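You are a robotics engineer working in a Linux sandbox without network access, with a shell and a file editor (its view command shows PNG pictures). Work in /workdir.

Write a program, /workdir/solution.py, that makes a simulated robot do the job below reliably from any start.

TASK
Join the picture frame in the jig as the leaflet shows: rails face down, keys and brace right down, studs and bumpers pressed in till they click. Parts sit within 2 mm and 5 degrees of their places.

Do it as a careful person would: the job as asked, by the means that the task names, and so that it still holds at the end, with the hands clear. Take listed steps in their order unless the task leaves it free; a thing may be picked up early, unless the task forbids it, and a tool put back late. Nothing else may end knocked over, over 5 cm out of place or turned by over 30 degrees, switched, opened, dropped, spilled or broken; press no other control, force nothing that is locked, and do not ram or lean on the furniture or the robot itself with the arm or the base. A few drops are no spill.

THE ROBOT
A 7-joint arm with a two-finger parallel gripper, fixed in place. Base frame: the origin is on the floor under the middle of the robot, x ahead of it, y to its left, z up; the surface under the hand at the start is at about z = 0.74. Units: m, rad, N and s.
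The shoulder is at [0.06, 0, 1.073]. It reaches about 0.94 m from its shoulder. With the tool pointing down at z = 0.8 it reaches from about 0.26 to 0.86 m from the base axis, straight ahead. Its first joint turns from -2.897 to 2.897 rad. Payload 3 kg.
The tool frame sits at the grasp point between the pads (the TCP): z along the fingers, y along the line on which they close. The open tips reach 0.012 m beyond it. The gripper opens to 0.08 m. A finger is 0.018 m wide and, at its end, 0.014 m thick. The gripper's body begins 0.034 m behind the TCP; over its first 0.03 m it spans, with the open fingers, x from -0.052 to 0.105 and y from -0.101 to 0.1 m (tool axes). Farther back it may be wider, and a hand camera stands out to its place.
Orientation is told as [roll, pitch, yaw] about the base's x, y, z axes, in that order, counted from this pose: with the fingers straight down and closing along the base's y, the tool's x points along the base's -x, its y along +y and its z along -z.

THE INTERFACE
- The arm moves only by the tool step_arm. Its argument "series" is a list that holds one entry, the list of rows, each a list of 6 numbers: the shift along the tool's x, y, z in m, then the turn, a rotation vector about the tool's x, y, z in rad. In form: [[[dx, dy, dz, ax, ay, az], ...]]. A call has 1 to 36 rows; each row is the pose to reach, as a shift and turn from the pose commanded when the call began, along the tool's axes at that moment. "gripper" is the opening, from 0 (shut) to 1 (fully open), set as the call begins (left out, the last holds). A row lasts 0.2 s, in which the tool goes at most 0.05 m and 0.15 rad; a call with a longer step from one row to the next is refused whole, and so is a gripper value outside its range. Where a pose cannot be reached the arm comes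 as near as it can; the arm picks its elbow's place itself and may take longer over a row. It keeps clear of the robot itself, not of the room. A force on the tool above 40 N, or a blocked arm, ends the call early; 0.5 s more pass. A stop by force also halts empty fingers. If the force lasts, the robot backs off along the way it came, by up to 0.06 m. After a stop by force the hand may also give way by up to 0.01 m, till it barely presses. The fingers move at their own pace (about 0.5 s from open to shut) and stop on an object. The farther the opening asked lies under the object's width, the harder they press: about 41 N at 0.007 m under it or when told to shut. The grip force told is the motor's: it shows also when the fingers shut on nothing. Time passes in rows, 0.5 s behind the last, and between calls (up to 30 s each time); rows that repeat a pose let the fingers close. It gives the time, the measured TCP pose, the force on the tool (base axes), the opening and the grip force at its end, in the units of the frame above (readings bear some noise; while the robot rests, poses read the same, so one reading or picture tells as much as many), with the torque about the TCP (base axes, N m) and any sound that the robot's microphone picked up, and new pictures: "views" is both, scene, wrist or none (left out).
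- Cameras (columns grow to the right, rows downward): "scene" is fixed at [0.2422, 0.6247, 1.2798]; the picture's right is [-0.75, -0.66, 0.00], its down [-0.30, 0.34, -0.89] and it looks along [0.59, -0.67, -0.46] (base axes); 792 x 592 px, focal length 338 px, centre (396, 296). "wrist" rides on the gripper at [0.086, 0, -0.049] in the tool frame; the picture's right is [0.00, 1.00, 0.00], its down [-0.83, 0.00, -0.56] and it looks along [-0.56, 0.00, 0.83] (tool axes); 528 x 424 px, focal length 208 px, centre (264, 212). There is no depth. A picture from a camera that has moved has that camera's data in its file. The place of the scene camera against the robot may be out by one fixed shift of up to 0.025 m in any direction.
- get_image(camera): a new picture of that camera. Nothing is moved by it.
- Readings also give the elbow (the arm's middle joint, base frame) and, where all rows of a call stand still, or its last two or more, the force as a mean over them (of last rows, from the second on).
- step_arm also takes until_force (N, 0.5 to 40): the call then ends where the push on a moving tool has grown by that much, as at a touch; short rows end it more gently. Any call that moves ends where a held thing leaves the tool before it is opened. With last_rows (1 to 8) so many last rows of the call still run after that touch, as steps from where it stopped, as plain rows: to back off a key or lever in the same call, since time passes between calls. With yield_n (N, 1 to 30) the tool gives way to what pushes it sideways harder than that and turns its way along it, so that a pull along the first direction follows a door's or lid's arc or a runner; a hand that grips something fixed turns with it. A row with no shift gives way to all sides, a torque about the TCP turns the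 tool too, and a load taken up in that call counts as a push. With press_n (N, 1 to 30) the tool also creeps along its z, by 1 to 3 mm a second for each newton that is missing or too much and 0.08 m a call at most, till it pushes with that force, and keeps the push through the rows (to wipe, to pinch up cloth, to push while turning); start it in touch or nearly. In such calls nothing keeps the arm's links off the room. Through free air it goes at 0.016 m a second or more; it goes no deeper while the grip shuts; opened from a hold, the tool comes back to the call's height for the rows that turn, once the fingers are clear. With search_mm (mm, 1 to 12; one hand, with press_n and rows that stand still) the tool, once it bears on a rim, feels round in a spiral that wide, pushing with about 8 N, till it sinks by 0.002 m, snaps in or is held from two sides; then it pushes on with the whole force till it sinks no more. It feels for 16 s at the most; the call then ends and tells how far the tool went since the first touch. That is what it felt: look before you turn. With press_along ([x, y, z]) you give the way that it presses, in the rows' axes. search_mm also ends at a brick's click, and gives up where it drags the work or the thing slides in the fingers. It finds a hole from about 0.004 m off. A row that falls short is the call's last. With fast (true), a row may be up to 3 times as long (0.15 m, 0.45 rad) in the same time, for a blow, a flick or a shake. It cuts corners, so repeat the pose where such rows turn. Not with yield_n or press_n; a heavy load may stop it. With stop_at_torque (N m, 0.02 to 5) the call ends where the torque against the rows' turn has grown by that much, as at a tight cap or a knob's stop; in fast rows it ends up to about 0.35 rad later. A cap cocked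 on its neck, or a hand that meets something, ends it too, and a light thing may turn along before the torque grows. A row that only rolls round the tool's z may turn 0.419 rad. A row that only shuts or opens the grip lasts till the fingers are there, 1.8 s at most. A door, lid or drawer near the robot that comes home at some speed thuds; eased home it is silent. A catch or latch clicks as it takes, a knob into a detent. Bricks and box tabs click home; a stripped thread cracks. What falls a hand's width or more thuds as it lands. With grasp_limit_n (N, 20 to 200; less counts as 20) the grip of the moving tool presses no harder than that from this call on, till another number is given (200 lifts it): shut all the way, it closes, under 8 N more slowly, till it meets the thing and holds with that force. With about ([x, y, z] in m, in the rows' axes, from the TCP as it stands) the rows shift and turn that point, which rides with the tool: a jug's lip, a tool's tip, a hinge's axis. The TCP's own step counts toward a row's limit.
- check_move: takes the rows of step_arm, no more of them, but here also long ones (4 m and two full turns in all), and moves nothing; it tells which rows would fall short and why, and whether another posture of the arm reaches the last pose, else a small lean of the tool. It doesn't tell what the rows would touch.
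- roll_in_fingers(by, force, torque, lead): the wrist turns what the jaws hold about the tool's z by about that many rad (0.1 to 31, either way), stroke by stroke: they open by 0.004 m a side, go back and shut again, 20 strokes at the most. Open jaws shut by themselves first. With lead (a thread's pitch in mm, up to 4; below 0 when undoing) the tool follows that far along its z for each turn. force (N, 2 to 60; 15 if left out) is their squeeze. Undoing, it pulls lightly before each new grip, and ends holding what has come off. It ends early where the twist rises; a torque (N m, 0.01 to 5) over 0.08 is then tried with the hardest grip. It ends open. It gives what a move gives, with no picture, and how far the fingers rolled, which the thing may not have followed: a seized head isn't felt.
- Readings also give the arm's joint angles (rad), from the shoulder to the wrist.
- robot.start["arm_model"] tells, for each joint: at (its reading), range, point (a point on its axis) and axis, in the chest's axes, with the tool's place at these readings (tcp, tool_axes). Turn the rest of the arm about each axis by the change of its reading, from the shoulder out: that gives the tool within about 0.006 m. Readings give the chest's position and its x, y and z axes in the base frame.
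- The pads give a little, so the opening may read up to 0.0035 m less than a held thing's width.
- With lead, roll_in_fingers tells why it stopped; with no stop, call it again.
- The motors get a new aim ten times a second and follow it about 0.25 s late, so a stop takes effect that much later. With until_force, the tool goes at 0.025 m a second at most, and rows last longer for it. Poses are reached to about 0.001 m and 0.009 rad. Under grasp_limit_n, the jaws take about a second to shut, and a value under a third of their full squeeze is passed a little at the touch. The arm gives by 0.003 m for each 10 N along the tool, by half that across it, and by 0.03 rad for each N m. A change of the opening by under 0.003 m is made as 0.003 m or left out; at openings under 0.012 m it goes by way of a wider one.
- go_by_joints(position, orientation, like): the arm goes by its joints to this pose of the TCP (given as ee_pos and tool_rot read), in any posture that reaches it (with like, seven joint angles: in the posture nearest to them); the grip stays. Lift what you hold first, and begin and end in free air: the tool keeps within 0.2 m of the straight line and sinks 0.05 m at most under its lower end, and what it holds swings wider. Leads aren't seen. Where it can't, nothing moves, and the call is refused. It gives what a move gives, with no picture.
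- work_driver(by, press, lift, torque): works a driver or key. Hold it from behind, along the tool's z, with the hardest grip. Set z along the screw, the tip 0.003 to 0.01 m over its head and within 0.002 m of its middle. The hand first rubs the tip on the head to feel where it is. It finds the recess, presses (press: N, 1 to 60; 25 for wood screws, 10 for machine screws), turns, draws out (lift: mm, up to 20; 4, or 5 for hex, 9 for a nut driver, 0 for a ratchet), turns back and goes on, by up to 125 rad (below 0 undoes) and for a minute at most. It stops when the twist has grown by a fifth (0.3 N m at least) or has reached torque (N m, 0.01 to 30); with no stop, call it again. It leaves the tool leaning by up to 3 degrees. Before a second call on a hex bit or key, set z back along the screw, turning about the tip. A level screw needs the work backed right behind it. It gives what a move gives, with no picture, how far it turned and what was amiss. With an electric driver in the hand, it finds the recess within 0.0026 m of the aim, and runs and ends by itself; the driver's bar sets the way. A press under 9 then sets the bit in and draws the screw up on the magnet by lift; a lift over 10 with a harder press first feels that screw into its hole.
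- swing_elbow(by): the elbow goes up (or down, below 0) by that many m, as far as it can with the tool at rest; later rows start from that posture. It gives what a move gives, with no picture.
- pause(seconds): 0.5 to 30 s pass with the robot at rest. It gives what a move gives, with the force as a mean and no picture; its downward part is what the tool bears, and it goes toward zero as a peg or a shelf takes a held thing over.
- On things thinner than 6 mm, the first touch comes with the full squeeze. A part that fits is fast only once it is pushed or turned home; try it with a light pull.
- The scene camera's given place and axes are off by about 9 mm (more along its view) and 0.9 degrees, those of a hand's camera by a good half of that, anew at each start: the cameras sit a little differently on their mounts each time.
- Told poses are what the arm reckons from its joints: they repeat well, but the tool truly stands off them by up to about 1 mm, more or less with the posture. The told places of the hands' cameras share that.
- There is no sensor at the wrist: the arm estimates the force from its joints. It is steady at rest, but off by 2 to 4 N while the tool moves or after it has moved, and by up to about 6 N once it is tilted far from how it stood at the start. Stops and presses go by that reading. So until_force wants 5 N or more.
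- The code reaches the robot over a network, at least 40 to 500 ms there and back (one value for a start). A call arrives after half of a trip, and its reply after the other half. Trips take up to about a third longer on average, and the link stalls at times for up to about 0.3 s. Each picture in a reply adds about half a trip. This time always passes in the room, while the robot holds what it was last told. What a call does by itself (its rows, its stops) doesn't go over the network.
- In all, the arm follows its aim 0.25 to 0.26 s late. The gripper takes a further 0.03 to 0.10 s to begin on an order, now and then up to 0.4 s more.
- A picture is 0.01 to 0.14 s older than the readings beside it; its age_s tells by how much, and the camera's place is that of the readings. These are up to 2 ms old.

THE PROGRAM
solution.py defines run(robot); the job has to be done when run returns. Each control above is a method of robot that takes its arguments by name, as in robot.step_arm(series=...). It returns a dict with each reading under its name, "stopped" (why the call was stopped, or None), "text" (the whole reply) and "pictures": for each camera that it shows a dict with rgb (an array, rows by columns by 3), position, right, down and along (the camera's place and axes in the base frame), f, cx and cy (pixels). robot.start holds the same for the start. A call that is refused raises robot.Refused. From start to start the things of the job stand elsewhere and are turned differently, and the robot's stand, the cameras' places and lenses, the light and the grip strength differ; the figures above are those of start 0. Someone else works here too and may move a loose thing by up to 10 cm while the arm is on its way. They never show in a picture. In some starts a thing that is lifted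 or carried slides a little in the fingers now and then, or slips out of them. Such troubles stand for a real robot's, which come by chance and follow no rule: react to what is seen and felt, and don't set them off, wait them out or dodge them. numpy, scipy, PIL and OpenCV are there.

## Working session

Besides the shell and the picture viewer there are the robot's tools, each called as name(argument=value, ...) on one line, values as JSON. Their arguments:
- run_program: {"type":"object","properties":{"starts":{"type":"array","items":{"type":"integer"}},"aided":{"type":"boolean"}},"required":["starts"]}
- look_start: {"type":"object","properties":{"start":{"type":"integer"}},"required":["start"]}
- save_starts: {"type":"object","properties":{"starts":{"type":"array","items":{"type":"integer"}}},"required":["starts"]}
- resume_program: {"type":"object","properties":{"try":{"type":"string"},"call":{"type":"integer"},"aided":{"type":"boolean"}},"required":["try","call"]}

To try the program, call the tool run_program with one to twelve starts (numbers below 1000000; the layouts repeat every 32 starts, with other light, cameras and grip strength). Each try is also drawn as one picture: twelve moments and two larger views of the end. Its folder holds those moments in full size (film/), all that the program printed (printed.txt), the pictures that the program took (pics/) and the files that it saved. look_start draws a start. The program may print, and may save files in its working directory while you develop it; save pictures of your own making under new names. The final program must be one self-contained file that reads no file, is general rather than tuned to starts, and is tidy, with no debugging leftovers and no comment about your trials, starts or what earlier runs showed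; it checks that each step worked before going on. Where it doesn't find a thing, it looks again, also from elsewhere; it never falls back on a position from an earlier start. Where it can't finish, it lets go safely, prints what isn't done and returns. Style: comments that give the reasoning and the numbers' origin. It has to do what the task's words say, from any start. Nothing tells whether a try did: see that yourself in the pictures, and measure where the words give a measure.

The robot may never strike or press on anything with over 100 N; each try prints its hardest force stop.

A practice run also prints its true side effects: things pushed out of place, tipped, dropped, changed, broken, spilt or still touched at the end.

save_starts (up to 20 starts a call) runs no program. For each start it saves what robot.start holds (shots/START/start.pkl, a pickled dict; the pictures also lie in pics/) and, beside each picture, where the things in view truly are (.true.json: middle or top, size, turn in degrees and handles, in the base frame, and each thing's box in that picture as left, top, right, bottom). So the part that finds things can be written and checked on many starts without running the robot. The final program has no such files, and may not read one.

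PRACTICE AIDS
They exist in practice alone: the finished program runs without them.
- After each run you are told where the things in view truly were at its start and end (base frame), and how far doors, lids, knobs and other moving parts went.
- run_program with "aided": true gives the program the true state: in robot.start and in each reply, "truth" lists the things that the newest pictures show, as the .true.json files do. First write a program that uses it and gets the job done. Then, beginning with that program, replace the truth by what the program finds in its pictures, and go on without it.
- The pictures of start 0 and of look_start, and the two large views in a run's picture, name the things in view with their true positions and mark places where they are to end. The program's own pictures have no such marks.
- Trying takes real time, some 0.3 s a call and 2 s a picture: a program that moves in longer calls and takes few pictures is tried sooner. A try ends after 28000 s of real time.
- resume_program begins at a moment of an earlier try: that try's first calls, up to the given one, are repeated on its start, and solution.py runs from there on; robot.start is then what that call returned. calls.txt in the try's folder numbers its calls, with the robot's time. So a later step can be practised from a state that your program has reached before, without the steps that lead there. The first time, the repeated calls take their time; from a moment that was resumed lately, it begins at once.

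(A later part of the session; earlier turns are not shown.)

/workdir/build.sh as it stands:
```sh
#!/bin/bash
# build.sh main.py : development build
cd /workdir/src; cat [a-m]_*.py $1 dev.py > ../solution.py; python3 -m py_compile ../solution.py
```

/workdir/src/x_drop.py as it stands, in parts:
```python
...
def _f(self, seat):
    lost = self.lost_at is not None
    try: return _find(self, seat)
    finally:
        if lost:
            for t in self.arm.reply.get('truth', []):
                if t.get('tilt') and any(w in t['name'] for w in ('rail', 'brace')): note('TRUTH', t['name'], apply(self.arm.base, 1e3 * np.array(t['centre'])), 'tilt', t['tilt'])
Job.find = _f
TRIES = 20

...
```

```bash
cd /workdir && cat src/e_*.py
```

```text
# ---------------------------------------------------------------- finding the parts

WORK_AREA = (-680, -420, 620, 420)


class Part:
    def __init__(self, name, T, score=1.0, fixed=False):
        self.name, self.shape, self.pose, self.score = name, SHAPES[name], T, score
        self.fixed, self.seen_close = fixed, False

    @property
    def middle(self):
        return apply(self.pose, self.shape.middle)


class Relief:
    """Height map of the fixed things and of some parts, a cell a millimetre."""

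    def __init__(self, parts):
        x0, y0, x1, y1 = WORK_AREA
        self.origin = np.array([x0, y0])
        self.top = np.full((y1 - y0, x1 - x0), TABLE_Z, np.float32)
        self._grown = {}
        for shape in (BOARD, BLOCKS):
            self._add(shape, np.eye(4))
        for part in parts:
            self._add(part.shape, part.pose)

    def _add(self, shape, T):
        for k, corners in enumerate(shape.corners):
            corners = apply(T, corners) - (*self.origin, 0)
            left, top = np.maximum(np.int32(corners[:, :2].min(0)) - 1, 0)
            right, bottom = np.maximum(np.int32(corners[:, :2].max(0)) + 3, 0)
            window = self.top[top:bottom, left:right]
            if not window.size:
                continue
            covered = shape.paint(np.zeros(window.shape, np.uint8), k, corners[:, :2] - (left, top))
            # It lies under the upper faces of the box round it.
            height, (v, u) = corners[:, 2].max(), np.indices(window.shape)
            for normal in (T[:3, :3] * np.sign(T[2, :3])).T:
                if 0.1 < normal[2] < 0.99999:
                    height = np.minimum(height, ((corners @ normal).max() - (u + left) * normal[0]
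                                                 - (v + top) * normal[1]) / normal[2])
            np.maximum(window, height, out=window, where=covered > 0, casting="unsafe")

    def height(self, points, margin=0):
        """The greatest height within `margin` of each point."""
        if margin not in self._grown:
            brush = cv2.getStructuringElement(cv2.MORPH_ELLIPSE, (2 * margin + 1,) * 2)
            self._grown[margin] = cv2.dilate(self.top, brush)
        cells = np.clip(np.rint(points[..., :2] - self.origin), 0, np.array(self.top.shape[::-1]) - 1)
        return self._grown[margin][np.int32(cells[..., 1]), np.int32(cells[..., 0])]

    def clears(self, points, margin, gap):
        return np.all(self.height(points, margin) < points[:, 2] - gap)

    def room(self, tool, opening):
        """How many mm the fingers have to spare sideways; 0 if any of the hand would touch."""
        body = apply(tool, HAND_BODY)
        if not self.clears(body, 5, 2) or near_leaflet(body, 0):
            return 0
        finger = FINGER + (0, opening / 2, 0)
        fingers = apply(tool, np.vstack([finger, finger * (1, -1, 1)]))
        return next((margin for margin in (5, 3, 2, 1) if self.clears(fingers, margin, 0.8)), 0)

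    def lay(self, shape, T, off_centre=0.0, rolls=True):
        """The pose in which a bar comes to rest if it is let down from T: its weight lowest.
        Unless it `rolls`, it only tips along its length."""
        grid = np.array(list(itertools.product(*(
            np.linspace(a + 1, b - 1, n) for a, b, n in zip(shape.low, shape.high, (58, 7, 4))))))
        points = apply(T, grid[shape.contains(grid)])
        frame = flat(*apply(T, shape.middle + (off_centre, 0, 0)), heading(T))
        if rolls:
            points = points[points[:, 2] < points[:, 2].min() + 0.5]
        lift = self.height(points) - points[:, 2] + 1
        arms = np.c_[np.ones(len(points)), apply(inv(frame), points)[:, :2]]
        z, along, across = optimize.linprog([1, 0, 0], -arms, -lift, bounds=[
            (None, None), (-0.3, 0.3), (-0.3 * rolls, 0.3 * rolls)]).x
        return frame @ pose(z=z, turn=(across, -along, 0)) @ inv(frame) @ T


def near_leaflet(points, margin):
    x, y, z = points.T
    face = np.minimum(TABLE_Z + (y + margin / 5 - LEAFLET_Y) * LEAFLET_SLOPE, LEAFLET_Z)
    return np.any((np.abs(x) < LEAFLET_X + 5 + margin) & (z < face + 5))


def resting(name, x, y, z, yaw, attitude):
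    """Pose of a part, turned by `attitude` from its proper way up, on level ground at z."""
    shape = SHAPES[name]
    T = flat(x, y, 0, yaw) @ attitude @ pose(*-shape.middle)
    return raised(T, z - apply(T, shape.vertices)[:, 2].min())


UPRIGHT, LYING, ON_SIDE, UPSIDE_DOWN = np.eye(4), pitched(-PI / 2), rolled(PI / 2), pitched(PI)
LEANING = pitched(-0.93)        # a bumper may rest on its rim and the tip of its pin


def shifts_within(reach, step, axes=((1, 0, 0), (0, 1, 0))):
    steps = np.arange(-int(reach / step), int(reach / step) + 1) * step
    return np.array(list(itertools.product(steps, steps))) @ np.array(axes, float)


def best_fit(guesses, views, reach, count=4):
    """The likeliest among (name, pose) guesses, each tried within `reach` and then refined."""
    scale = np.mean([view.eye[2] / view.f for view in views])
    shifts, tried = shifts_within(reach, max(2 * scale, reach / 8)), []
    for name, T in guesses:
        scores = likeness(name, T, views, shifts, blur=2.2)
        tried.append((scores.max(), name, pose(*shifts[scores.argmax()]) @ T))
    parts = []
    for _, name, T in sorted(tried, key=lambda t: -t[0]):
        if sum(part.name == name for part in parts) < count:
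            T = refine(name, T, views)
            parts.append(Part(name, T, likeness(name, T, views)[0]))
    note("  fit", *['%s %.2f %.1f,' % (p.name[:3], p.score, p.pose[2, 2]) for p in parts])  #D
    return max(parts, key=lambda part: part.score)


def refine(name, T, views):
    """A resting part's pose is free on the ground; its height and lean are nearly known."""
    upward = np.abs(T[2, :3]) > 0.7
    leaning = np.abs(T[2, :3]).max() < 0.9995
    shift = np.where(upward, 2.0 if leaning else 0.5, 3.0)
    turn = np.where(upward, 0.15, 0.04 if leaning else 0.004)
    if SHAPES[name].round:
        turn[2] = 1e-4
    elif SHAPES[name].long and leaning:
        turn[0] = 0.12
    return fit_edges(SHAPES[name], T, views, np.r_[shift, turn], (4, 2.5, 1.5, 1.5), False)[0]


def locate_bar(names, x, y, yaw, views, relief, reach, last=None, fallen=False):
    """A rail or the brace about there, either way round, or in its `last` known pose."""
    name, shape, lays = names[0], SHAPES[names[0]], []
    yaws = [yaw] if name == "brace" else [yaw, yaw + PI]

    def best_of(poses):
        turns = np.arange(-2, 3) * reach / 400
        return best_fit([(name, T @ pose(turn=a * T[2, :3])) for T in poses for a in turns], views, reach)

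    for yaw in yaws:
        # Over an edge a bar may have tipped either way.
        ways = [relief.lay(shape, resting(name, x, y, 0, yaw, UPRIGHT), off) for off in (-reach, reach)]
        lays += ways[:1 if np.allclose(*ways, atol=0.01) else 2]
    if name == "brace" and relief.height(np.array([x, y]), 5) >= PLATE_Z:
        # In the jig it may lie across the rails, or with one end sunk in a pocket.
        lays += [flat(x, y, FRAME_Z + 14 - 65 * abs(tilt), yaw) @ pitched(tilt) for tilt in (0, -0.09, 0.09)]
    fits = [best_of(lays)]
    if last is not None and last[2, 2] < 0.9995:
        fits.append(best_of([last]))
    if fallen and 0.15 < fits[0].score < 0.8:
        # One that has fallen among others may lie rolled by any angle.
        lays = [relief.lay(shape, resting(name, x, y, 0, yaw, rolled(k * PI / 8)), rolls=False)
                for yaw in yaws for k in (range(-3, 5) if name == "brace" else range(-6, 7))]
        # Those may have given way under it.
        fits.append(best_of(lays + [raised(T, -6) for T in lays if apply(T, shape.vertices)[:, 2].min() > 3]))
    # The plain guess stands unless another fits clearly better.
    part = max(fits, key=lambda fit: fit.score + 0.04 * (fit is fits[0]))
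    if len(names) > 1:
        part.name = "bottom rail" if has_holes(part.pose, views) else "plain rail"
        part.shape = SHAPES[part.name]
    return part


def has_holes(T, views):
    """Whether a long rail shows dark spots where the bottom rail has its holes."""
    darkness = []
    for view, hole in itertools.product(views, SHAPES["bottom rail"].holes):
        points = apply(T, np.c_[np.vstack([circle(1.5, 8), circle(8, 8)]) + hole, np.zeros(16)])
        if view.sees(points).all():
            u, v = np.int32(view.project(points) + 0.5).T
            light = view.tints()[2][v, u]
            darkness.append(np.median(light[8:]) - light[:8].mean())
    note("  holes", np.array(darkness))  #D
    return len(darkness) > 0 and np.mean(darkness) > 0.2


def locate_small(names, x, y, views, relief, reach):
    """A key, stud or bumper about there, whichever way up."""
    guesses = []
    around = relief.height(shifts_within(reach, reach / 2) + (x, y, 0))
    for name, z in itertools.product(names, np.unique(np.round(around))):
        if name == "key":
            ways = [(a, yaw) for a in (UPRIGHT, ON_SIDE, LYING) for yaw in np.arange(12) * PI / 12]
        else:
            ways = [(UPRIGHT, 0), (UPSIDE_DOWN, 0)] + [(LYING, yaw) for yaw in np.arange(30) * PI / 15]
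            ways += [(LEANING, yaw) for yaw in np.arange(20) * PI / 10 if name == "bumper"]
        guesses += [(name, resting(name, x, y, z, yaw, attitude)) for attitude, yaw in ways]
    for name, hole in itertools.product(set(names) - {"key"}, HOLDER_HOLES):
        if np.hypot(x - hole[0], y - hole[1]) < reach + 4:
            guesses.append((name, resting(name, *hole, HOLDER_Z - 9, 0, UPRIGHT)))
    return best_fit(guesses, views, reach, 6)


def locate_held(name, held, view):
    """A held part's pose in the tool's frame, and its score.

    Between the pads it can only shift in their plane and turn about the line between them.
    One view hardly tells how far off it is, so a slide is taken to go downward, unless the
    camera looks that way.  The pads' grooves keep a round part from turning.
    """
    shape, tool = SHAPES[name], view.tool
    middle = tool @ pose(z=5)
    ray, down = -apply(inv(middle), view.eye), -tool[2, :3]
    ray, down = np.arctan2(ray[0], ray[2]), np.arctan2(down[0], down[2])
    pivot = middle @ pitched(down if abs(np.sin(down - ray)) > 0.5 else ray + PI / 2)
    shifts, tried = np.arange(-6, 12, 0.5)[:, None] * pivot[:3, 2], []
    for turn in [0] if shape.round else np.arange(-12, 13) * (0.015 if shape.long else 0.05):
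        T = pivot @ pitched(turn) @ inv(pivot) @ tool @ held
        scores = likeness(name, T, [view], shifts, 2.0, held=True)
        tried.append((scores.max() - 0.1 * abs(turn), pose(*shifts[scores.argmax()]) @ T))
    spread = (0.7 if shape.long else 0.1, 0.2, 3, 0.003, 0.003 if shape.round else 0.1, 0.003)
    poses = [tool @ held] + [fit_edges(shape, T, [view], spread, rim_only=False, held=True, pivot=pivot)[0]
                             for T in (tool @ held, max(tried, key=lambda t: t[0])[1])]
    scores = [likeness(name, T, [view], held=True)[0] for T in poses]
    # The more a pose differs from the expected one, the better it has to fit.
    best = np.argmax(np.subtract(scores, (0, 0.12, 0.25)))
    note("  held", np.array(scores), best)  #D
    return inv(tool) @ poses[best], scores[best]


def seen_from_above(views, images, z, cell, known):
    """The mean of the views' images on a plane, without what the known things cover.

    Steep views count most, since they show things of any height at their true place.
    """
    x, y = np.meshgrid(np.arange(WORK_AREA[0], WORK_AREA[2], cell),
                       np.arange(WORK_AREA[1], WORK_AREA[3], cell))
    total, weight = 0, 0
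    for view, image in zip(views, images):
        hidden = sum(np.float32(view.silhouette(*thing)) for thing in known) + np.zeros(image.shape)
        cv2.fillConvexPoly(hidden, cv2.convexHull(np.int32(view.project(LEAFLET).clip(-1e4, 1e4))), 1)
        hidden = np.float32(cv2.dilate(hidden, np.ones((3, 3))) > 0)
        laid, valid = view.from_above(image, WORK_AREA, z, cell)
        valid *= 1 - view.from_above(hidden, WORK_AREA, z, cell)[0]
        slant = np.hypot(x - view.eye[0], y - view.eye[1]) / view.eye[2]
        valid = valid * (slant < 1.5) / (1 + slant ** 2) ** 3
        total, weight = total + laid * valid, weight + valid
    return np.float32(total / (weight + 1e-6)), np.float32(weight > 0.01)


def peaks(score, cell, least, spacing, count):
    """Places (x, y, row, column) of the highest separate maxima of a map of the work area."""
    score, found = score.copy(), []
    while len(found) < count and score.max() > least:
        row, column = np.unravel_index(score.argmax(), score.shape)
        found.append((WORK_AREA[0] + cell * column, WORK_AREA[1] + cell * row, row, column))
        cv2.circle(score, (int(column), int(row)), int(spacing / cell), -1, -1)
    return found


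def find_board(views):
    """The green board's pose, which is the working frame unless the jig has been moved."""
    green, valid = seen_from_above(views, [view.colour("green") for view in views], 0, 5.0, [])
    score, angle = match_outline(green, valid, [BOARD.prisms[0][0]], 5.0, np.radians(np.arange(-30, 31)), 25)
    x, y, row, column = peaks(score, 5.0, -2, 5, 1)[0]
    T, found, count = fit_edges(BOARD, flat(x, y, 0, angle[row, column]), views,
                                (5, 5, 0.01, 1e-4, 1e-4, 0.02), (5, 3, 1.5))
    note("board", twist(T)[:2], np.degrees(heading(T)), score.max(), found, count)  #D
    return T if found > 0.5 else np.eye(4)


def nearest_views(views, x, y, count=3):
    point = np.array([[x, y, 10.0]])
    seeing = [view for view in views if view.sees(point, 10)[0]] or views
    return sorted(seeing, key=lambda view: np.linalg.norm(view.eye - point))[:count]


def overlap(part, other):
    """Whether a good deal of a part would lie inside another."""
    if not (part.shape.long or other.shape.long):
        return np.linalg.norm(part.middle - other.middle) < 11      # none is thinner than that
    if not part.shape.long:
        return False
    line = part.shape.middle + np.linspace(-0.8, 0.8, 17)[:, None] * (part.shape.high[0], 0, 0)
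    return other.shape.contains(apply(inv(other.pose) @ part.pose, line)).mean() > 0.2


def find_parts(views, wanted, known, fallen):
    """Looks for the wanted parts (names, with repeats) in views from high up.  If some may have
    `fallen`, bars are looked for in every attitude."""
    wanted, found = list(wanted), []

    def cover(names=PARTS):
        return [(part.shape, part.pose) for part in known + found if part.name in names]

    def accept(part, least):
        note("found", part.name, part.middle, np.degrees(heading(part.pose)), "up %.2f" % part.pose[2, 2], part.score, part.score > least)  #D
        if part.score > least:
            wanted.remove(part.name)
            found.append(part)
        return part.score > least

    # The best fits are taken first, long before short, as a short outline also matches a piece of
    # a longer part.  The second round is for bars that touch or lie on those of the first.
    for least in (0.55, 0.4):
        wood, valid = seen_from_above(views, [view.colour("wood") for view in views], 16, 3.0,
                                      cover() + [(BLOCKS, np.eye(4))])
        relief, bars = Relief(known + found), []
        for kind in (LONG_RAILS, ("short rail",), ("brace",)):
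            if names := [name for name in kind if name in wanted]:
                score, angle = match_outline(wood, valid, [SHAPES[kind[0]].prisms[0][0]], 3.0,
                                             np.radians(np.arange(0, 180 if "brace" in kind else 360, 4)), 14)
                bars += [locate_bar(names, x, y, angle[row, column], nearest_views(views, x, y), relief, 10,
                                    fallen=fallen) for x, y, row, column in peaks(score, 3.0, 0.3, 45, 7)]
        for bar in sorted(bars, key=lambda bar: -bar.score - bar.shape.high[0] / 400):
            if bar.name in LONG_RAILS and bar.name not in wanted:
                bar = Part(LONG_RAILS[bar.name == LONG_RAILS[0]], bar.pose, bar.score)
            if bar.name in wanted and not any(overlap(bar, other) for other in found):
                accept(bar, least)
    relief = Relief(known + found)
    # Rails have spots of their own, so only a part that is nowhere else is looked for on them.
    for names, on_rails in itertools.product((("key", "stud"), ("bumper",)), (False, True)):
        if not (candidates := [name for name in names if name in wanted]):
            continue
        images = [view.bright_spots() if "bumper" in names else view.colour("yellow") for view in views]
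        spots = seen_from_above(views, images, 12, 2.0, cover(names if on_rails else PARTS))[0]
        spots = cv2.GaussianBlur(spots, (0, 0), 2.5)
        spots -= cv2.GaussianBlur(spots, (0, 0), 8)
        parts = [locate_small(candidates, x, y, nearest_views(views, x, y, 2), relief, 9)
                 for x, y, _, _ in peaks(spots, 2.0, 0.25 if on_rails else 0.08, 20, 10)]
        for part in sorted(parts, key=lambda part: -part.score):
            # Glinting brass shows no clean edges from afar, unlike the matt keys.
            if part.name == "key" and (part.score < 0.5 or "key" not in wanted) and "stud" in wanted:
                ground = relief.height(part.middle)
                part = Part("stud", resting("stud", *part.middle[:2], ground, 0, LYING), min(part.score, 0.2))
            if part.name in wanted:
                accept(part, 0.1 if part.name == "stud" else 0.45)
    return found
```

```bash
cd /workdir && cat src/f_*.py
```

```text
# ---------------------------------------------------------------- choosing a hold

class Seat:
    """Where a part belongs.  It is let go `proud` mm above that, and then pressed home."""

    def __init__(self, name, T, proud):
        self.name, self.pose, self.proud = name, T, proud
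        self.part, self.tries = None, 0
        self.in_doubt = False       # a part was let go here, but not found to sit right

    @property
    def entry(self):
        return raised(self.pose, self.proud)

    @property
    def spot(self):
        return np.r_[self.pose[:2, 3], FRAME_Z]


def all_seats():
    """The seats in the leaflet's order; the rail with two holes lies toward the reader."""
    return ([Seat("bottom rail", flat(0, -71.5, FRAME_Z, 0), 6),
             Seat("plain rail", flat(0, 71.5, FRAME_Z, PI), 6)]
            + [Seat("short rail", flat(101.5 * side, 0, FRAME_Z, side * PI / 2), 6) for side in (-1, 1)]
            + [Seat("key", flat(99 * sx, 69 * sy, FRAME_Z, -sx * sy * PI / 4), 8) for sx, sy in CORNER_SIGNS]
            + [Seat("brace", flat(0, 0, FRAME_Z, PI / 2), 2)]
            + [Seat("stud", flat(101.5 * side, 0, FRAME_Z + 16, 0), 4) for side in (-1, 1)]
            + [Seat("bumper", flat(62 * side, -71.5, FRAME_Z + 11.6, 0), 4) for side in (-1, 1)])


def sits(seat, view):
    """Whether a view shows the seat's part in its place."""
    def shown(material, points):
        uv = view.project(apply(seat.pose, points) + shifts_within(3, 0.5)[:, None])
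        u, v = np.int32(uv.clip(0, view.size - 1)).T
        return view.colour(material)[v, u].mean(0)

    shape = SHAPES[seat.name]
    if seat.name == "key":
        # Only its top shows: yellow there, and not in the notches at its waist.
        score = np.max(shown("yellow", [(x, y, 0) for x in (-8, -5, 5, 8) for y in (-2.5, 2.5)])
                       - shown("yellow", [(x, y, 0) for x in (-2, 2) for y in (-6, 6)]))
        note("SEATED", seat.name, np.zeros(3), score)  #D
        return score > 0.7
    if shape.long:
        # Its neighbours hide its sides, so it is told by the outline of its top.
        T, score, _ = fit_edges(shape, seat.pose, [view], (1.5, 1.5, 0.1, 1e-4, 1e-4, 0.01), (6, 3, 2, 1.5))
        score *= shown("wood", [(x, y, 0) for x in (-40, -25, 25, 40) for y in (-6, 6)]).max()
    else:
        part = best_fit([(seat.name, seat.pose)], [view], 3)
        T, score = part.pose, part.score
    off = twist(inv(seat.pose) @ T)
    note("SEATED", seat.name, off[:3], np.degrees(off[3:]), score)  #D
    return score > 0.35 and np.hypot(*off[:2]) < 3.5 and abs(off[5]) < 0.06


def symmetries(name):
    if SHAPES[name].round:
        return [flat(0, 0, 0, k * PI / 12) for k in range(24)]
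    if "rail" in name:
        return [np.eye(4)]
    return [over @ flat(0, 0, 0, turn) for turn in (0, PI)
            for over in (np.eye(4), pose(z=-14, turn=(PI, 0, 0)))]


class Hold:
    """A pose of the tool for taking a part, with the opening on the way down.  One that is not
    `sure` may turn the part as the fingers close, and serves only to lay it elsewhere."""

    def __init__(self, part, tool, width, cost, sure):
        self.tool, self.width, self.cost, self.sure, self.opening = tool, width, cost, sure, None
        self.held = inv(tool) @ part.pose


def tip_drop(tilt):
    """How far the fingers' lowest corner lies under the TCP."""
    return TIP * np.cos(tilt) + 9 * abs(np.sin(tilt))


def bar_holds(part):
    """Across a rail or the brace; off-centre, tilted or rolled only for room or reach."""
    brace, half = part.name == "brace", part.shape.high[0]
    # T lies in the middle of whichever side is on top.
    quarters = rolled(np.round(np.arctan2(*part.pose[2, 1:3]) / (PI / 2)) * PI / 2)
    _, y, z = apply(quarters, part.shape.vertices).T
    y, width = y[z > z.max() - 10], np.ptp(y[z > z.max() - 10])
    T = part.pose @ inv(quarters) @ pose(0, y.min() + width / 2, z.max())
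    # The brace is held shallow so that it can enter its pockets while held.
    grips = [(6.5, 0, 0), (11, 0, 0.5)] if brace else [(11, 0, 0), (7, 0, 3)]
    # Rolled against the bar, the fingers may reach down only so far as to stay over its underside.
    for roll in (0.14, 0.2, 0.26, -0.14, -0.2, -0.26):
        grips.append((min(11, np.ptp(z) - 1.3 - (width / 2 + 18) * abs(roll)), roll, 4 + 15 * abs(roll)))
    # One that leans on something may also be pinched from straight above, which turns it upright.
    if abs(T[2, 1]) > 0.2:
        grips += [(depth, -np.arcsin(T[2, 1]), 9) for depth in (14, 10)]
    for offset in np.arange(-70, 71, 10):
        # The pads stay clear of the mitres and of the pocket in the middle of a long rail.
        if abs(offset) > half - (30 if brace else 40) or (half > 100 and abs(offset) < 16):
            continue
        for yaw, tilt, (depth, roll, extra) in itertools.product((0, PI), (0, 0.25, -0.25, 0.5, -0.45, 0.7), grips):
            if not roll or abs(tilt) < 0.3:
                tool = pose(offset, 0, -depth, (roll, 0, 0)) @ hand(0, 0, tip_drop(tilt), yaw, tilt)
                yield Hold(part, T @ tool, width, abs(offset) / 40 + 5 * abs(tilt) + extra, not roll)


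def small_holds(part, ground):
    """Holds on a key, stud or bumper.  One that lies is taken with the hand tilted by about
    45 degrees, so that tilting the other way brings it upright."""
    T, shape = part.pose, part.shape
    points, axis = apply(T, shape.vertices), T[:3, 2]
    standing, low = abs(axis[2]) > 0.7, max(points[:, 2].min(), ground) + 1.5
    # Each way of closing the fingers, and whether it leaves the part's pose in them certain.
    if standing and shape.round:
        ways = [(k * PI / 12, True) for k in range(12)]
        low = max(low, points[:, 2].max() - 9) if axis[2] > 0 else low
    elif standing:
        ways = [(heading(T) + turn, turn == 0) for turn in (0, 0.3, -0.3, PI / 2)]
        low = points[:, 2].max() - 6.5
    else:
        across = np.arctan2(axis[1], axis[0]) + PI / 2
        ways = [(across + turn, turn == 0) for turn in np.arange(12) * PI / 12]
    for (way, sure), flip in itertools.product(ways, (-PI / 2, PI / 2)):
        closing, along = (np.array([np.cos(a), np.sin(a)]) for a in (way, way + flip))
        span = points[:, :2] @ closing
        grips = [(tilt, 0) for tilt in (0, 0.35, -0.35, -0.52, 0.6, 0.79, 0.87)]
        for tilt, offset in (grips if sure else grips[:3]) + [(0, d) for d in (3, -3, 6, -6)]:
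            aim = part.middle
            if shape.round and not standing and abs(closing @ axis[:2]) < 0.7:
                # With a tilt it is held near its top, so that the pin stands out beyond the pads.
                aim = apply(T, (0, 0, -2 if abs(tilt) > 0.5 else -7))
            tool = hand(0, 0, low + tip_drop(tilt), way + flip, tilt)
            tool[:2, 3] = ((span.max() + span.min()) / 2 * closing + (aim[:2] @ along + offset) * along
                           - 3.3 * tool[:2, 2])
            cost = abs(offset) / 3 + abs(tilt) * (0.5 if sure and axis[2] < 0.7 else 6)
            if not sure:
                cost += 1 + np.ptp(span) / 10 + 3 * abs(np.sin(2 * (way - ways[0][0])))
            yield Hold(part, tool, np.ptp(span), cost, sure and not offset)


class Planner:
    """Finds poses of the hand that touch nothing and that the arm reaches."""

    def __init__(self, arm, others, blocked=()):
        self.arm, self.others, self.relief, self.blocked = arm, others, Relief(others), blocked

    def has_failed(self, tool):
        """Whether the fingers have met something unseen in about this pose."""
        return any(apart(tool, other) < 8 and abs(tool[:3, 1] @ other[:3, 1]) > 0.97 for other in self.blocked)

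    def strain(self, tool):
        """A cost for poses that are near the arm's limits or near the leaflet, which may shift."""
        return (3 * ramp(self.arm.stretch(tool), STRETCH - 16, STRETCH)
                + 0.15 * abs(self.arm.wrist_yaw(tool) - 0.3)
                + 1.5 * near_leaflet(apply(tool, HAND_BODY), 100))

    def picks(self, part):
        """The holds for which there is room, the best first."""
        relief, found = Relief(self.others + [part]), []
        ground = min(self.relief.height(part.middle), part.middle[2] - 5)
        for hold in bar_holds(part) if part.shape.long else small_holds(part, ground):
            if (self.arm.stretch(hold.tool) > STRETCH or self.has_failed(hold.tool)
                    or not self.relief.room(hold.tool, hold.width + 1)):
                continue
            room, play = max((relief.room(hold.tool, hold.width + 2 * play), play) for play in (2, 3, 4.5, 7))
            if room:
                hold.opening = hold.width + 2 * play
                hold.cost += 4 / room + self.strain(hold.tool)
                found.append(hold)
        return sorted(found, key=lambda hold: hold.cost)

    def delivery(self, name, held, width, target):
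        """The best (cost, symmetry) for bringing a held part to a target, or None."""
        options = []
        for symmetry in symmetries(name):
            tool = target @ symmetry @ inv(held)
            if tool[2, 2] < -0.48 and abs(tool[2, 1]) < 0.15:
                room = self.relief.room(tool, width + 6)
                if room:
                    # Tilted toward the robot or sideways, the wrist stays well bent.
                    bearing = self.arm.bearing(tool[:3, 3])
                    outward = tool[:2, 2] @ (np.cos(bearing), np.sin(bearing))
                    cost = 2 / room + self.strain(tool) + 3 * max(outward, 0) + 2 * (1 + tool[2, 2])
                    options.append((cost, tool, symmetry))
        for cost, tool, symmetry in sorted(options, key=lambda option: option[0]):
            if self.arm.reaches(tool):
                return cost, symmetry
        return None

    def direct(self, part, seat):
        """The best hold with which a part can go straight to its seat, or None."""
        best, least = None, np.inf
        for hold in self.picks(part):
            if hold.cost > least:
                break
            way = hold.sure and self.delivery(part.name, hold.held, hold.width, seat.entry)
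            if way and hold.cost + way[0] < least and self.arm.reaches(hold.tool):
                best, least = hold, hold.cost + way[0]
        return best

    def settled_tilt(self, name, held):
        """The hand's tilt at which a held part is nearest to a way of resting, and how far off
        that is: flat, or for studs and bumpers lying or on their pins."""
        def off(tilt):
            along, _, upright = np.clip((hand(0, 0, 0, 0, tilt) @ held)[2, :3], -1, 1)
            if SHAPES[name].long:
                return np.arcsin(abs(along))
            if SHAPES[name].round:
                return min(np.arcsin(abs(upright)), np.arccos(upright) + 0.04)
            return np.arccos(abs(upright))

        tilt = min(np.arange(-26, 44) * 0.02, key=lambda tilt: off(tilt) + 0.1 * abs(tilt))
        return tilt, off(tilt)

    def rest_stop(self, name, held, width, seat, near):
        """A pose of the tool for laying a held part on free board, from where it can go on."""
        tilt, shape = self.settled_tilt(name, held)[0], SHAPES[name]
        spots = [(side * x, y) for side in (-1, 1) for x in (200, 250, 300, 350) for y in (-20, 30, 80)]
        spots += [(x, -230) for x in (-250, -150, 0, 150, 250)]
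        for x, y in sorted(spots, key=lambda s: np.hypot(s[0] - near[0], s[1] - near[1]) + 300 * (s[1] < -99)):
            ground = self.relief.height(np.array([x, y]))
            if ground > 0 or self.relief.height(np.array([x, y]), 28) > ground:
                continue
            for yaw in sorted(np.arange(8) * PI / 4, key=lambda a: abs(wrap(a - PI / 2))):
                tool = hand(0, 0, 0, yaw, tilt)
                points = apply(tool @ held, shape.vertices)
                z = ground + max(0.3 - points[:, 2].min(), 1.5 + tip_drop(tilt))
                tool[:3, 3] = *((x, y) - apply(tool @ held, shape.middle)[:2]), z
                T = tool @ held
                if shape.round and T[2, 2] < 0.9:
                    laid = resting(name, x, y, ground, np.arctan2(-T[1, 2], -T[0, 2]), LYING)
                elif shape.long and abs(T[2, 1]) > 0.7:
                    laid = resting(name, x, y, ground, heading(T), rolled(np.sign(T[2, 1]) * PI / 2))
                else:
                    laid = resting(name, x, y, ground, heading(T), UPRIGHT)
                under, part = self.relief.height(apply(laid, shape.points), 5), Part(name, laid)
                if (np.all(under == ground) and self.relief.room(tool, width + 14) >= 3
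                        and self.arm.reaches(tool) and (self.topples(part) or self.direct(part, seat))):
                    return tool, laid
        return None

    def indirect(self, part):
        """The best hold for first laying a part down elsewhere or another way up, or None."""
        holds = self.picks(part)
        for hold in holds:
            hold.cost += 6 * self.settled_tilt(part.name, hold.held)[1]
        for hold in sorted(holds, key=lambda hold: hold.cost):
            if self.arm.reaches(hold.tool):
                return hold
        return None

    def topples(self, part):
        """Whether a bar lies on its side and there is room to tip it onto its face."""
        plan = part.shape.long and abs(part.pose[2, 1]) > 0.7 and self.drag(part)
        return bool(plan) and plan[1] @ part.pose[:3, 2] < -40

    def drag(self, part):
        """How to draw a part along under the shut fingertips, to where there is room beside it:
        the tool's first pose and the shift, or None.  Loose neighbours may give way."""
        shape, T, fixed = part.shape, part.pose, Relief([other for other in self.others if other.fixed])
        points, level = apply(T, shape.points), flat(*part.middle, heading(T))
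        near = points[np.hypot(*(points - part.middle).T[:2]) < 25]
        top = near[near[:, 2] > near[:, 2].max() - 0.5].mean(0)
        # Pairs of places for the two fingers.
        beside = (np.c_[np.linspace(-0.5, 0.5, 6) * shape.high[0], np.full(6, 26)] if shape.long
                  else circle(20, 12)[:6])
        pairs = np.array([apply(level, np.c_[beside * sign, np.zeros(6)]) for sign in
                          ((1, 1), (1, -1) if shape.long else (-1, -1))])
        options = []
        for distance, angle in itertools.product((15, 30, 50, 80) if shape.long else (25,), np.arange(16) * PI / 8):
            way = flat(0, 0, 0, heading(T) + angle)[:3, 0]
            path = np.arange(5, distance + 1, 5)[:, None] * way
            swept, end = points + path[:, None], part.middle + path[-1]
            # Beyond the board the table's edge is not far.
            strays = fixed.height(end) < 0 and np.hypot(*end[:2]) > np.hypot(*part.middle[:2])
            if strays or np.any(fixed.height(swept) > swept[..., 2] + 3) or near_leaflet(swept[-1], 0):
                continue
            free = np.mean(np.all(self.relief.height(pairs + path[-1], 9) < top[2] - 9, 0))
            cost = distance / 400 - min(free, 0.5) + 4 * np.mean(self.relief.height(swept) > swept[..., 2] + 2)
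            if shape.long and abs(T[2, 1]) > 0.7:
                # A bar on its side topples when drawn across; that has to be toward its face.
                cost += way @ T[:3, 2] * (2 if distance >= 50 or way @ T[:3, 2] > 0 else 0)
            options.append((cost, path))
        for _, path in sorted(options, key=lambda option: option[0]):
            for side, yaw in itertools.product(np.vstack([(0, 0), circle(7, 8)]), np.arange(-2, 3) * PI / 4):
                tool = hand(*top[:2] + side, top[2] + TIP, self.arm.bearing(top) + yaw)
                if all(self.relief.room(pose(*p) @ tool, 0) for p in (0 * UP, *path)) and self.arm.reaches(tool):
                    return tool, path[-1]
        return None
```

```bash
cd /workdir && sed -i "s/^DROP = .*/DROP = {'key': 0.35, 'brace': 0.5, 'stud': 0.3, 'bumper': 0.4}/; s/^UPTO = .*/UPTO = 13/; s/^TRIES = 20/TRIES = 14/" src/x_drop.py && sed -i "s/for w in ('rail', 'brace')/for w in ('rail', 'brace')/" src/x_drop.py && ./build.sh x_drop.py && echo ok
```

```text
ok
```

run_program(starts=[108,109,110,111,112,113], aided=true)

```text
start 108: the program ran to its end; ended at 610 s after 301 calls; force stops 0; side effects: none; picture: runs/026_start108/film.png
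truly, at the start (base frame, m): bottom rail middle [0.625, 0.421, 0.759], turned 0.0 degrees; plain rail middle [0.625, 0.346, 0.759], turned 0.0 degrees; short rail middle [0.665, 0.271, 0.759], turned 0.0 degrees; short rail middle [0.675, -0.174, 0.759], turned 0.0 degrees; dovetail key middle [0.51, -0.365, 0.768], turned -90.0 degrees; dovetail key middle [0.56, -0.365, 0.768], turned -90.0 degrees; dovetail key middle [0.61, -0.365, 0.768], turned -90.0 degrees; dovetail key middle [0.66, -0.365, 0.768], turned -90.0 degrees; pine brace middle [0.675, -0.265, 0.756], turned -90.0 degrees; hanging stud middle [0.406, -0.161, 0.748], turned 170.0 degrees; rubber bumper middle [0.45, 0.209, 0.75], turned -93.0 degrees; hanging stud middle [0.445, -0.29, 0.752], turned 145.0 degrees; rubber bumper middle [0.428, 0.147, 0.75], turned 7.0 degrees; corner jig middle [0.605, 0.02, 0.759], turned -90.0 degrees; green work board middle [0.625, 0.02, 0.751], turned -90.0 degrees; joining leaflet middle [0.895, 0.02, 0.873], turned -90.0 degrees
truly, at the end (base frame, m): bottom rail middle [0.536, 0.02, 0.771], turned -90.0 degrees; plain rail middle [0.674, 0.02, 0.771], turned 90.0 degrees; short rail middle [0.604, 0.119, 0.771], turned 180.0 degrees; short rail middle [0.606, -0.079, 0.771], turned 0.0 degrees; dovetail key middle [0.536, -0.079, 0.775], turned -44.0 degrees; dovetail key middle [0.674, -0.079, 0.775], turned -134.0 degrees; pine brace middle [0.605, 0.02, 0.775], turned -90.0 degrees; hanging stud middle [0.543, -0.176, 0.761], turned 43.0 degrees; rubber bumper middle [0.45, 0.209, 0.75], turned -93.0 degrees; hanging stud middle [0.445, -0.29, 0.752], turned 145.0 degrees; rubber bumper middle [0.428, 0.147, 0.75], turned 7.0 degrees; green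 work board middle [0.625, 0.02, 0.751], turned -90.0 degrees; corner jig middle [0.605, 0.02, 0.759], turned -90.0 degrees; joining leaflet middle [0.895, 0.02, 0.873], turned -90.0 degrees

start 109: the program ran to its end; ended at 881 s after 413 calls; force stops 0; side effects: none; picture: runs/026_start109/film.png
truly, at the start (base frame, m): bottom rail middle [0.625, 0.421, 0.759], turned 0.0 degrees; plain rail middle [0.625, 0.346, 0.759], turned 0.0 degrees; short rail middle [0.665, 0.271, 0.759], turned 0.0 degrees; short rail middle [0.699, -0.177, 0.759], turned 12.0 degrees; dovetail key middle [0.51, -0.365, 0.768], turned -90.0 degrees; dovetail key middle [0.56, -0.365, 0.768], turned -90.0 degrees; dovetail key middle [0.61, -0.365, 0.768], turned -90.0 degrees; dovetail key middle [0.66, -0.365, 0.768], turned -90.0 degrees; pine brace middle [0.77, -0.315, 0.756], turned -57.0 degrees; hanging stud middle [0.515, -0.19, 0.766], turned -90.0 degrees; rubber bumper middle [0.532, 0.195, 0.759], turned 82.0 degrees; hanging stud middle [0.515, -0.24, 0.766], turned -90.0 degrees; rubber bumper middle [0.473, 0.13, 0.759], turned 106.0 degrees; corner jig middle [0.605, 0.02, 0.759], turned -90.0 degrees; green work board middle [0.625, 0.02, 0.751], turned -90.0 degrees
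truly, at the end (base frame, m): bottom rail middle [0.536, 0.021, 0.771], turned -90.0 degrees; plain rail middle [0.674, 0.021, 0.771], turned 90.0 degrees; short rail middle [0.605, 0.119, 0.771], turned 180.0 degrees; short rail middle [0.605, -0.079, 0.771], turned 0.0 degrees; dovetail key middle [0.536, -0.079, 0.775], turned -45.0 degrees; dovetail key middle [0.536, 0.12, 0.775], turned -137.0 degrees; dovetail key middle [0.674, 0.12, 0.775], turned -45.0 degrees; dovetail key middle [0.674, -0.078, 0.775], turned -138.0 degrees; pine brace middle [0.605, 0.021, 0.775], turned -90.0 degrees; hanging stud middle [0.605, 0.122, 0.786], turned -60.0 degrees; rubber bumper middle [0.533, -0.041, 0.784], turned 7.0 degrees; hanging stud middle [0.605, -0.081, 0.786], turned -60.0 degrees; rubber bumper middle [0.533, 0.083, 0.784], turned 127.0 degrees; corner jig middle [0.605, 0.02, 0.759], turned -90.0 degrees; green work board middle [0.625, 0.02, 0.751], turned -90.0 degrees; joining leaflet middle [0.899, 0.062, 0.873], turned -91.0 degrees

start 110: the program ran to its end; ended at 1213 s after 493 calls; force stops 0; side effects: none; picture: runs/026_start110/film.png
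truly, at the start (base frame, m): bottom rail middle [0.621, 0.29, 0.759], turned -165.0 degrees; plain rail middle [0.625, 0.196, 0.759], turned 0.0 degrees; short rail middle [0.665, 0.121, 0.759], turned 0.0 degrees; short rail middle [0.675, -0.324, 0.759], turned 0.0 degrees; dovetail key middle [0.51, -0.515, 0.768], turned -90.0 degrees; dovetail key middle [0.56, -0.515, 0.768], turned -90.0 degrees; dovetail key middle [0.61, -0.515, 0.768], turned -90.0 degrees; dovetail key middle [0.66, -0.515, 0.768], turned -90.0 degrees; pine brace middle [0.714, -0.425, 0.756], turned 77.0 degrees; hanging stud middle [0.482, -0.338, 0.757], turned 157.0 degrees; rubber bumper middle [0.416, 0.126, 0.75], turned -25.0 degrees; hanging stud middle [0.442, -0.436, 0.748], turned -83.0 degrees; rubber bumper middle [0.421, 0.047, 0.75], turned 27.0 degrees; corner jig middle [0.605, -0.13, 0.759], turned -90.0 degrees; green work board middle [0.625, -0.13, 0.751], turned -90.0 degrees
truly, at the end (base frame, m): bottom rail middle [0.536, -0.13, 0.771], turned -90.0 degrees; plain rail middle [0.674, -0.13, 0.771], turned 90.0 degrees; short rail middle [0.605, -0.031, 0.771], turned -180.0 degrees; short rail middle [0.605, -0.229, 0.771], turned 0.0 degrees; dovetail key middle [0.536, -0.031, 0.775], turned -135.0 degrees; dovetail key middle [0.674, -0.031, 0.775], turned 136.0 degrees; hanging stud middle [0.605, -0.028, 0.786], turned 6.0 degrees; rubber bumper middle [0.535, -0.157, 0.791], turned -173.0 degrees; corner jig middle [0.605, -0.13, 0.759], turned -90.0 degrees; green work board middle [0.625, -0.13, 0.751], turned -90.0 degrees; joining leaflet middle [0.895, -0.13, 0.873], turned -90.0 degrees

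start 111: the program ran to its end; ended at 762 s after 347 calls; force stops 0; side effects: none; picture: runs/026_start111/film.png
truly, at the start (base frame, m): bottom rail middle [0.68, 0.391, 0.759], turned 170.0 degrees; plain rail middle [0.675, 0.296, 0.759], turned 0.0 degrees; short rail middle [0.714, 0.227, 0.759], turned -170.0 degrees; short rail middle [0.725, -0.224, 0.759], turned 0.0 degrees; dovetail key middle [0.56, -0.415, 0.768], turned -90.0 degrees; dovetail key middle [0.61, -0.415, 0.768], turned -90.0 degrees; dovetail key middle [0.66, -0.415, 0.768], turned -90.0 degrees; dovetail key middle [0.71, -0.415, 0.768], turned -90.0 degrees; pine brace middle [0.823, -0.309, 0.756], turned 133.0 degrees; hanging stud middle [0.565, -0.24, 0.766], turned -90.0 degrees; rubber bumper middle [0.523, 0.186, 0.759], turned 31.0 degrees; hanging stud middle [0.542, -0.316, 0.757], turned -173.0 degrees; rubber bumper middle [0.573, 0.128, 0.759], turned -168.0 degrees; corner jig middle [0.655, -0.03, 0.759], turned -90.0 degrees
truly, at the end (base frame, m): bottom rail middle [0.586, -0.03, 0.771], turned -90.0 degrees; plain rail middle [0.724, -0.03, 0.771], turned 90.0 degrees; short rail middle [0.656, 0.069, 0.771], turned -180.0 degrees; short rail middle [0.655, -0.129, 0.771], turned 0.0 degrees; dovetail key middle [0.586, -0.129, 0.775], turned -45.0 degrees; dovetail key middle [0.724, -0.129, 0.775], turned -136.0 degrees; pine brace middle [0.753, -0.187, 0.76], turned 97.0 degrees; hanging stud middle [0.565, -0.24, 0.766], turned -90.0 degrees; rubber bumper middle [0.523, 0.186, 0.759], turned 31.0 degrees; hanging stud middle [0.542, -0.316, 0.757], turned -173.0 degrees; rubber bumper middle [0.573, 0.128, 0.759],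 turned -168.0 degrees; green work board middle [0.675, -0.03, 0.751], turned -90.0 degrees; corner jig middle [0.655, -0.03, 0.759], turned -90.0 degrees; joining leaflet middle [0.945, -0.03, 0.873], turned -90.0 degrees

start 112: the program ran to its end; ended at 864 s after 432 calls; force stops 0; side effects: none; picture: runs/026_start112/film.png
truly, at the start (base frame, m): bottom rail middle [0.215, 0.81, 0.759], turned 45.0 degrees; plain rail middle [0.268, 0.757, 0.759], turned 45.0 degrees; short rail middle [0.349, 0.733, 0.759], turned 45.0 degrees; short rail middle [0.671, 0.425, 0.759], turned 45.0 degrees; dovetail key middle [0.689, 0.174, 0.768], turned -45.0 degrees; dovetail key middle [0.725, 0.209, 0.768], turned -45.0 degrees; dovetail key middle [0.76, 0.244, 0.768], turned -45.0 degrees; dovetail key middle [0.795, 0.28, 0.768], turned -45.0 degrees; pine brace middle [0.735, 0.361, 0.756], turned -45.0 degrees; hanging stud middle [0.548, 0.248, 0.757], turned 66.0 degrees; rubber bumper middle [0.194, 0.569, 0.75], turned -113.0 degrees; hanging stud middle [0.646, 0.156, 0.757], turned 176.0 degrees; rubber bumper middle [0.277, 0.502, 0.75], turned 39.0 degrees; corner jig middle [0.484, 0.513, 0.759], turned -45.0 degrees; green work board middle [0.498, 0.527, 0.751], turned -45.0 degrees
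truly, at the end (base frame, m): bottom rail middle [0.435, 0.464, 0.771], turned -45.0 degrees; plain rail middle [0.533, 0.562, 0.771], turned 135.0 degrees; short rail middle [0.414, 0.583, 0.771], turned -135.0 degrees; short rail middle [0.554, 0.442, 0.771], turned 45.0 degrees; dovetail key middle [0.463, 0.632, 0.775], turned -1.0 degrees; dovetail key middle [0.365, 0.534, 0.775], turned -91.0 degrees; dovetail key middle [0.506, 0.394, 0.775], turned 0.0 degrees; dovetail key middle [0.603, 0.492, 0.775], turned -92.0 degrees; pine brace middle [0.484, 0.513, 0.775], turned -45.0 degrees; hanging stud middle [0.412, 0.585, 0.786], turned 133.0 degrees; rubber bumper middle [0.477, 0.418, 0.784], turned -151.0 degrees; hanging stud middle [0.556, 0.441, 0.786], turned -18.0 degrees; rubber bumper middle [0.39, 0.506, 0.784], turned 24.0 degrees; corner jig middle [0.484, 0.513, 0.759], turned -45.0 degrees; green work board middle [0.498, 0.527, 0.751], turned -45.0 degrees; joining leaflet middle [0.689, 0.718, 0.873], turned -45.0 degrees

start 113: the program ran to its end; ended at 1019 s after 464 calls; force stops 0; side effects: none; picture: runs/026_start113/film.png
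truly, at the start (base frame, m): bottom rail middle [0.18, 0.846, 0.759], turned 45.0 degrees; plain rail middle [0.233, 0.793, 0.759], turned 45.0 degrees; short rail middle [0.314, 0.768, 0.759], turned 45.0 degrees; short rail middle [0.636, 0.46, 0.759], turned 45.0 degrees; dovetail key middle [0.654, 0.209, 0.768], turned -45.0 degrees; dovetail key middle [0.689, 0.244, 0.768], turned -45.0 degrees; dovetail key middle [0.725, 0.279, 0.768], turned -45.0 degrees; dovetail key middle [0.76, 0.315, 0.768], turned -45.0 degrees; pine brace middle [0.732, 0.424, 0.756], turned -57.0 degrees; hanging stud middle [0.516, 0.306, 0.757], turned -111.0 degrees; rubber bumper middle [0.195, 0.636, 0.759], turned 16.0 degrees; hanging stud middle [0.596, 0.318, 0.757], turned -21.0 degrees; rubber bumper middle [0.231, 0.601, 0.759], turned 144.0 degrees; corner jig middle [0.449, 0.548, 0.759], turned -45.0 degrees; green work board middle [0.463, 0.562, 0.751], turned -45.0 degrees
truly, at the end (base frame, m): bottom rail middle [0.4, 0.5, 0.771], turned -45.0 degrees; plain rail middle [0.498, 0.598, 0.771], turned 135.0 degrees; short rail middle [0.379, 0.618, 0.771], turned -135.0 degrees; short rail middle [0.52, 0.478, 0.771], turned 45.0 degrees; dovetail key middle [0.471, 0.43, 0.775], turned 0.0 degrees; dovetail key middle [0.33, 0.57, 0.775], turned -91.0 degrees; dovetail key middle [0.428, 0.667, 0.775], turned 3.0 degrees; dovetail key middle [0.568, 0.527, 0.775], turned -87.0 degrees; pine brace middle [0.449, 0.548, 0.775], turned -45.0 degrees; hanging stud middle [0.377, 0.62, 0.786], turned -59.0 degrees; rubber bumper middle [0.442, 0.454, 0.784], turned 121.0 degrees; hanging stud middle [0.521, 0.476, 0.786], turned -24.0 degrees; rubber bumper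 middle [0.355, 0.542, 0.784], turned 128.0 degrees; corner jig middle [0.449, 0.548, 0.759], turned -45.0 degrees; green work board middle [0.463, 0.562, 0.751], turned -45.0 degrees; joining leaflet middle [0.654, 0.753, 0.873], turned -45.0 degrees
```

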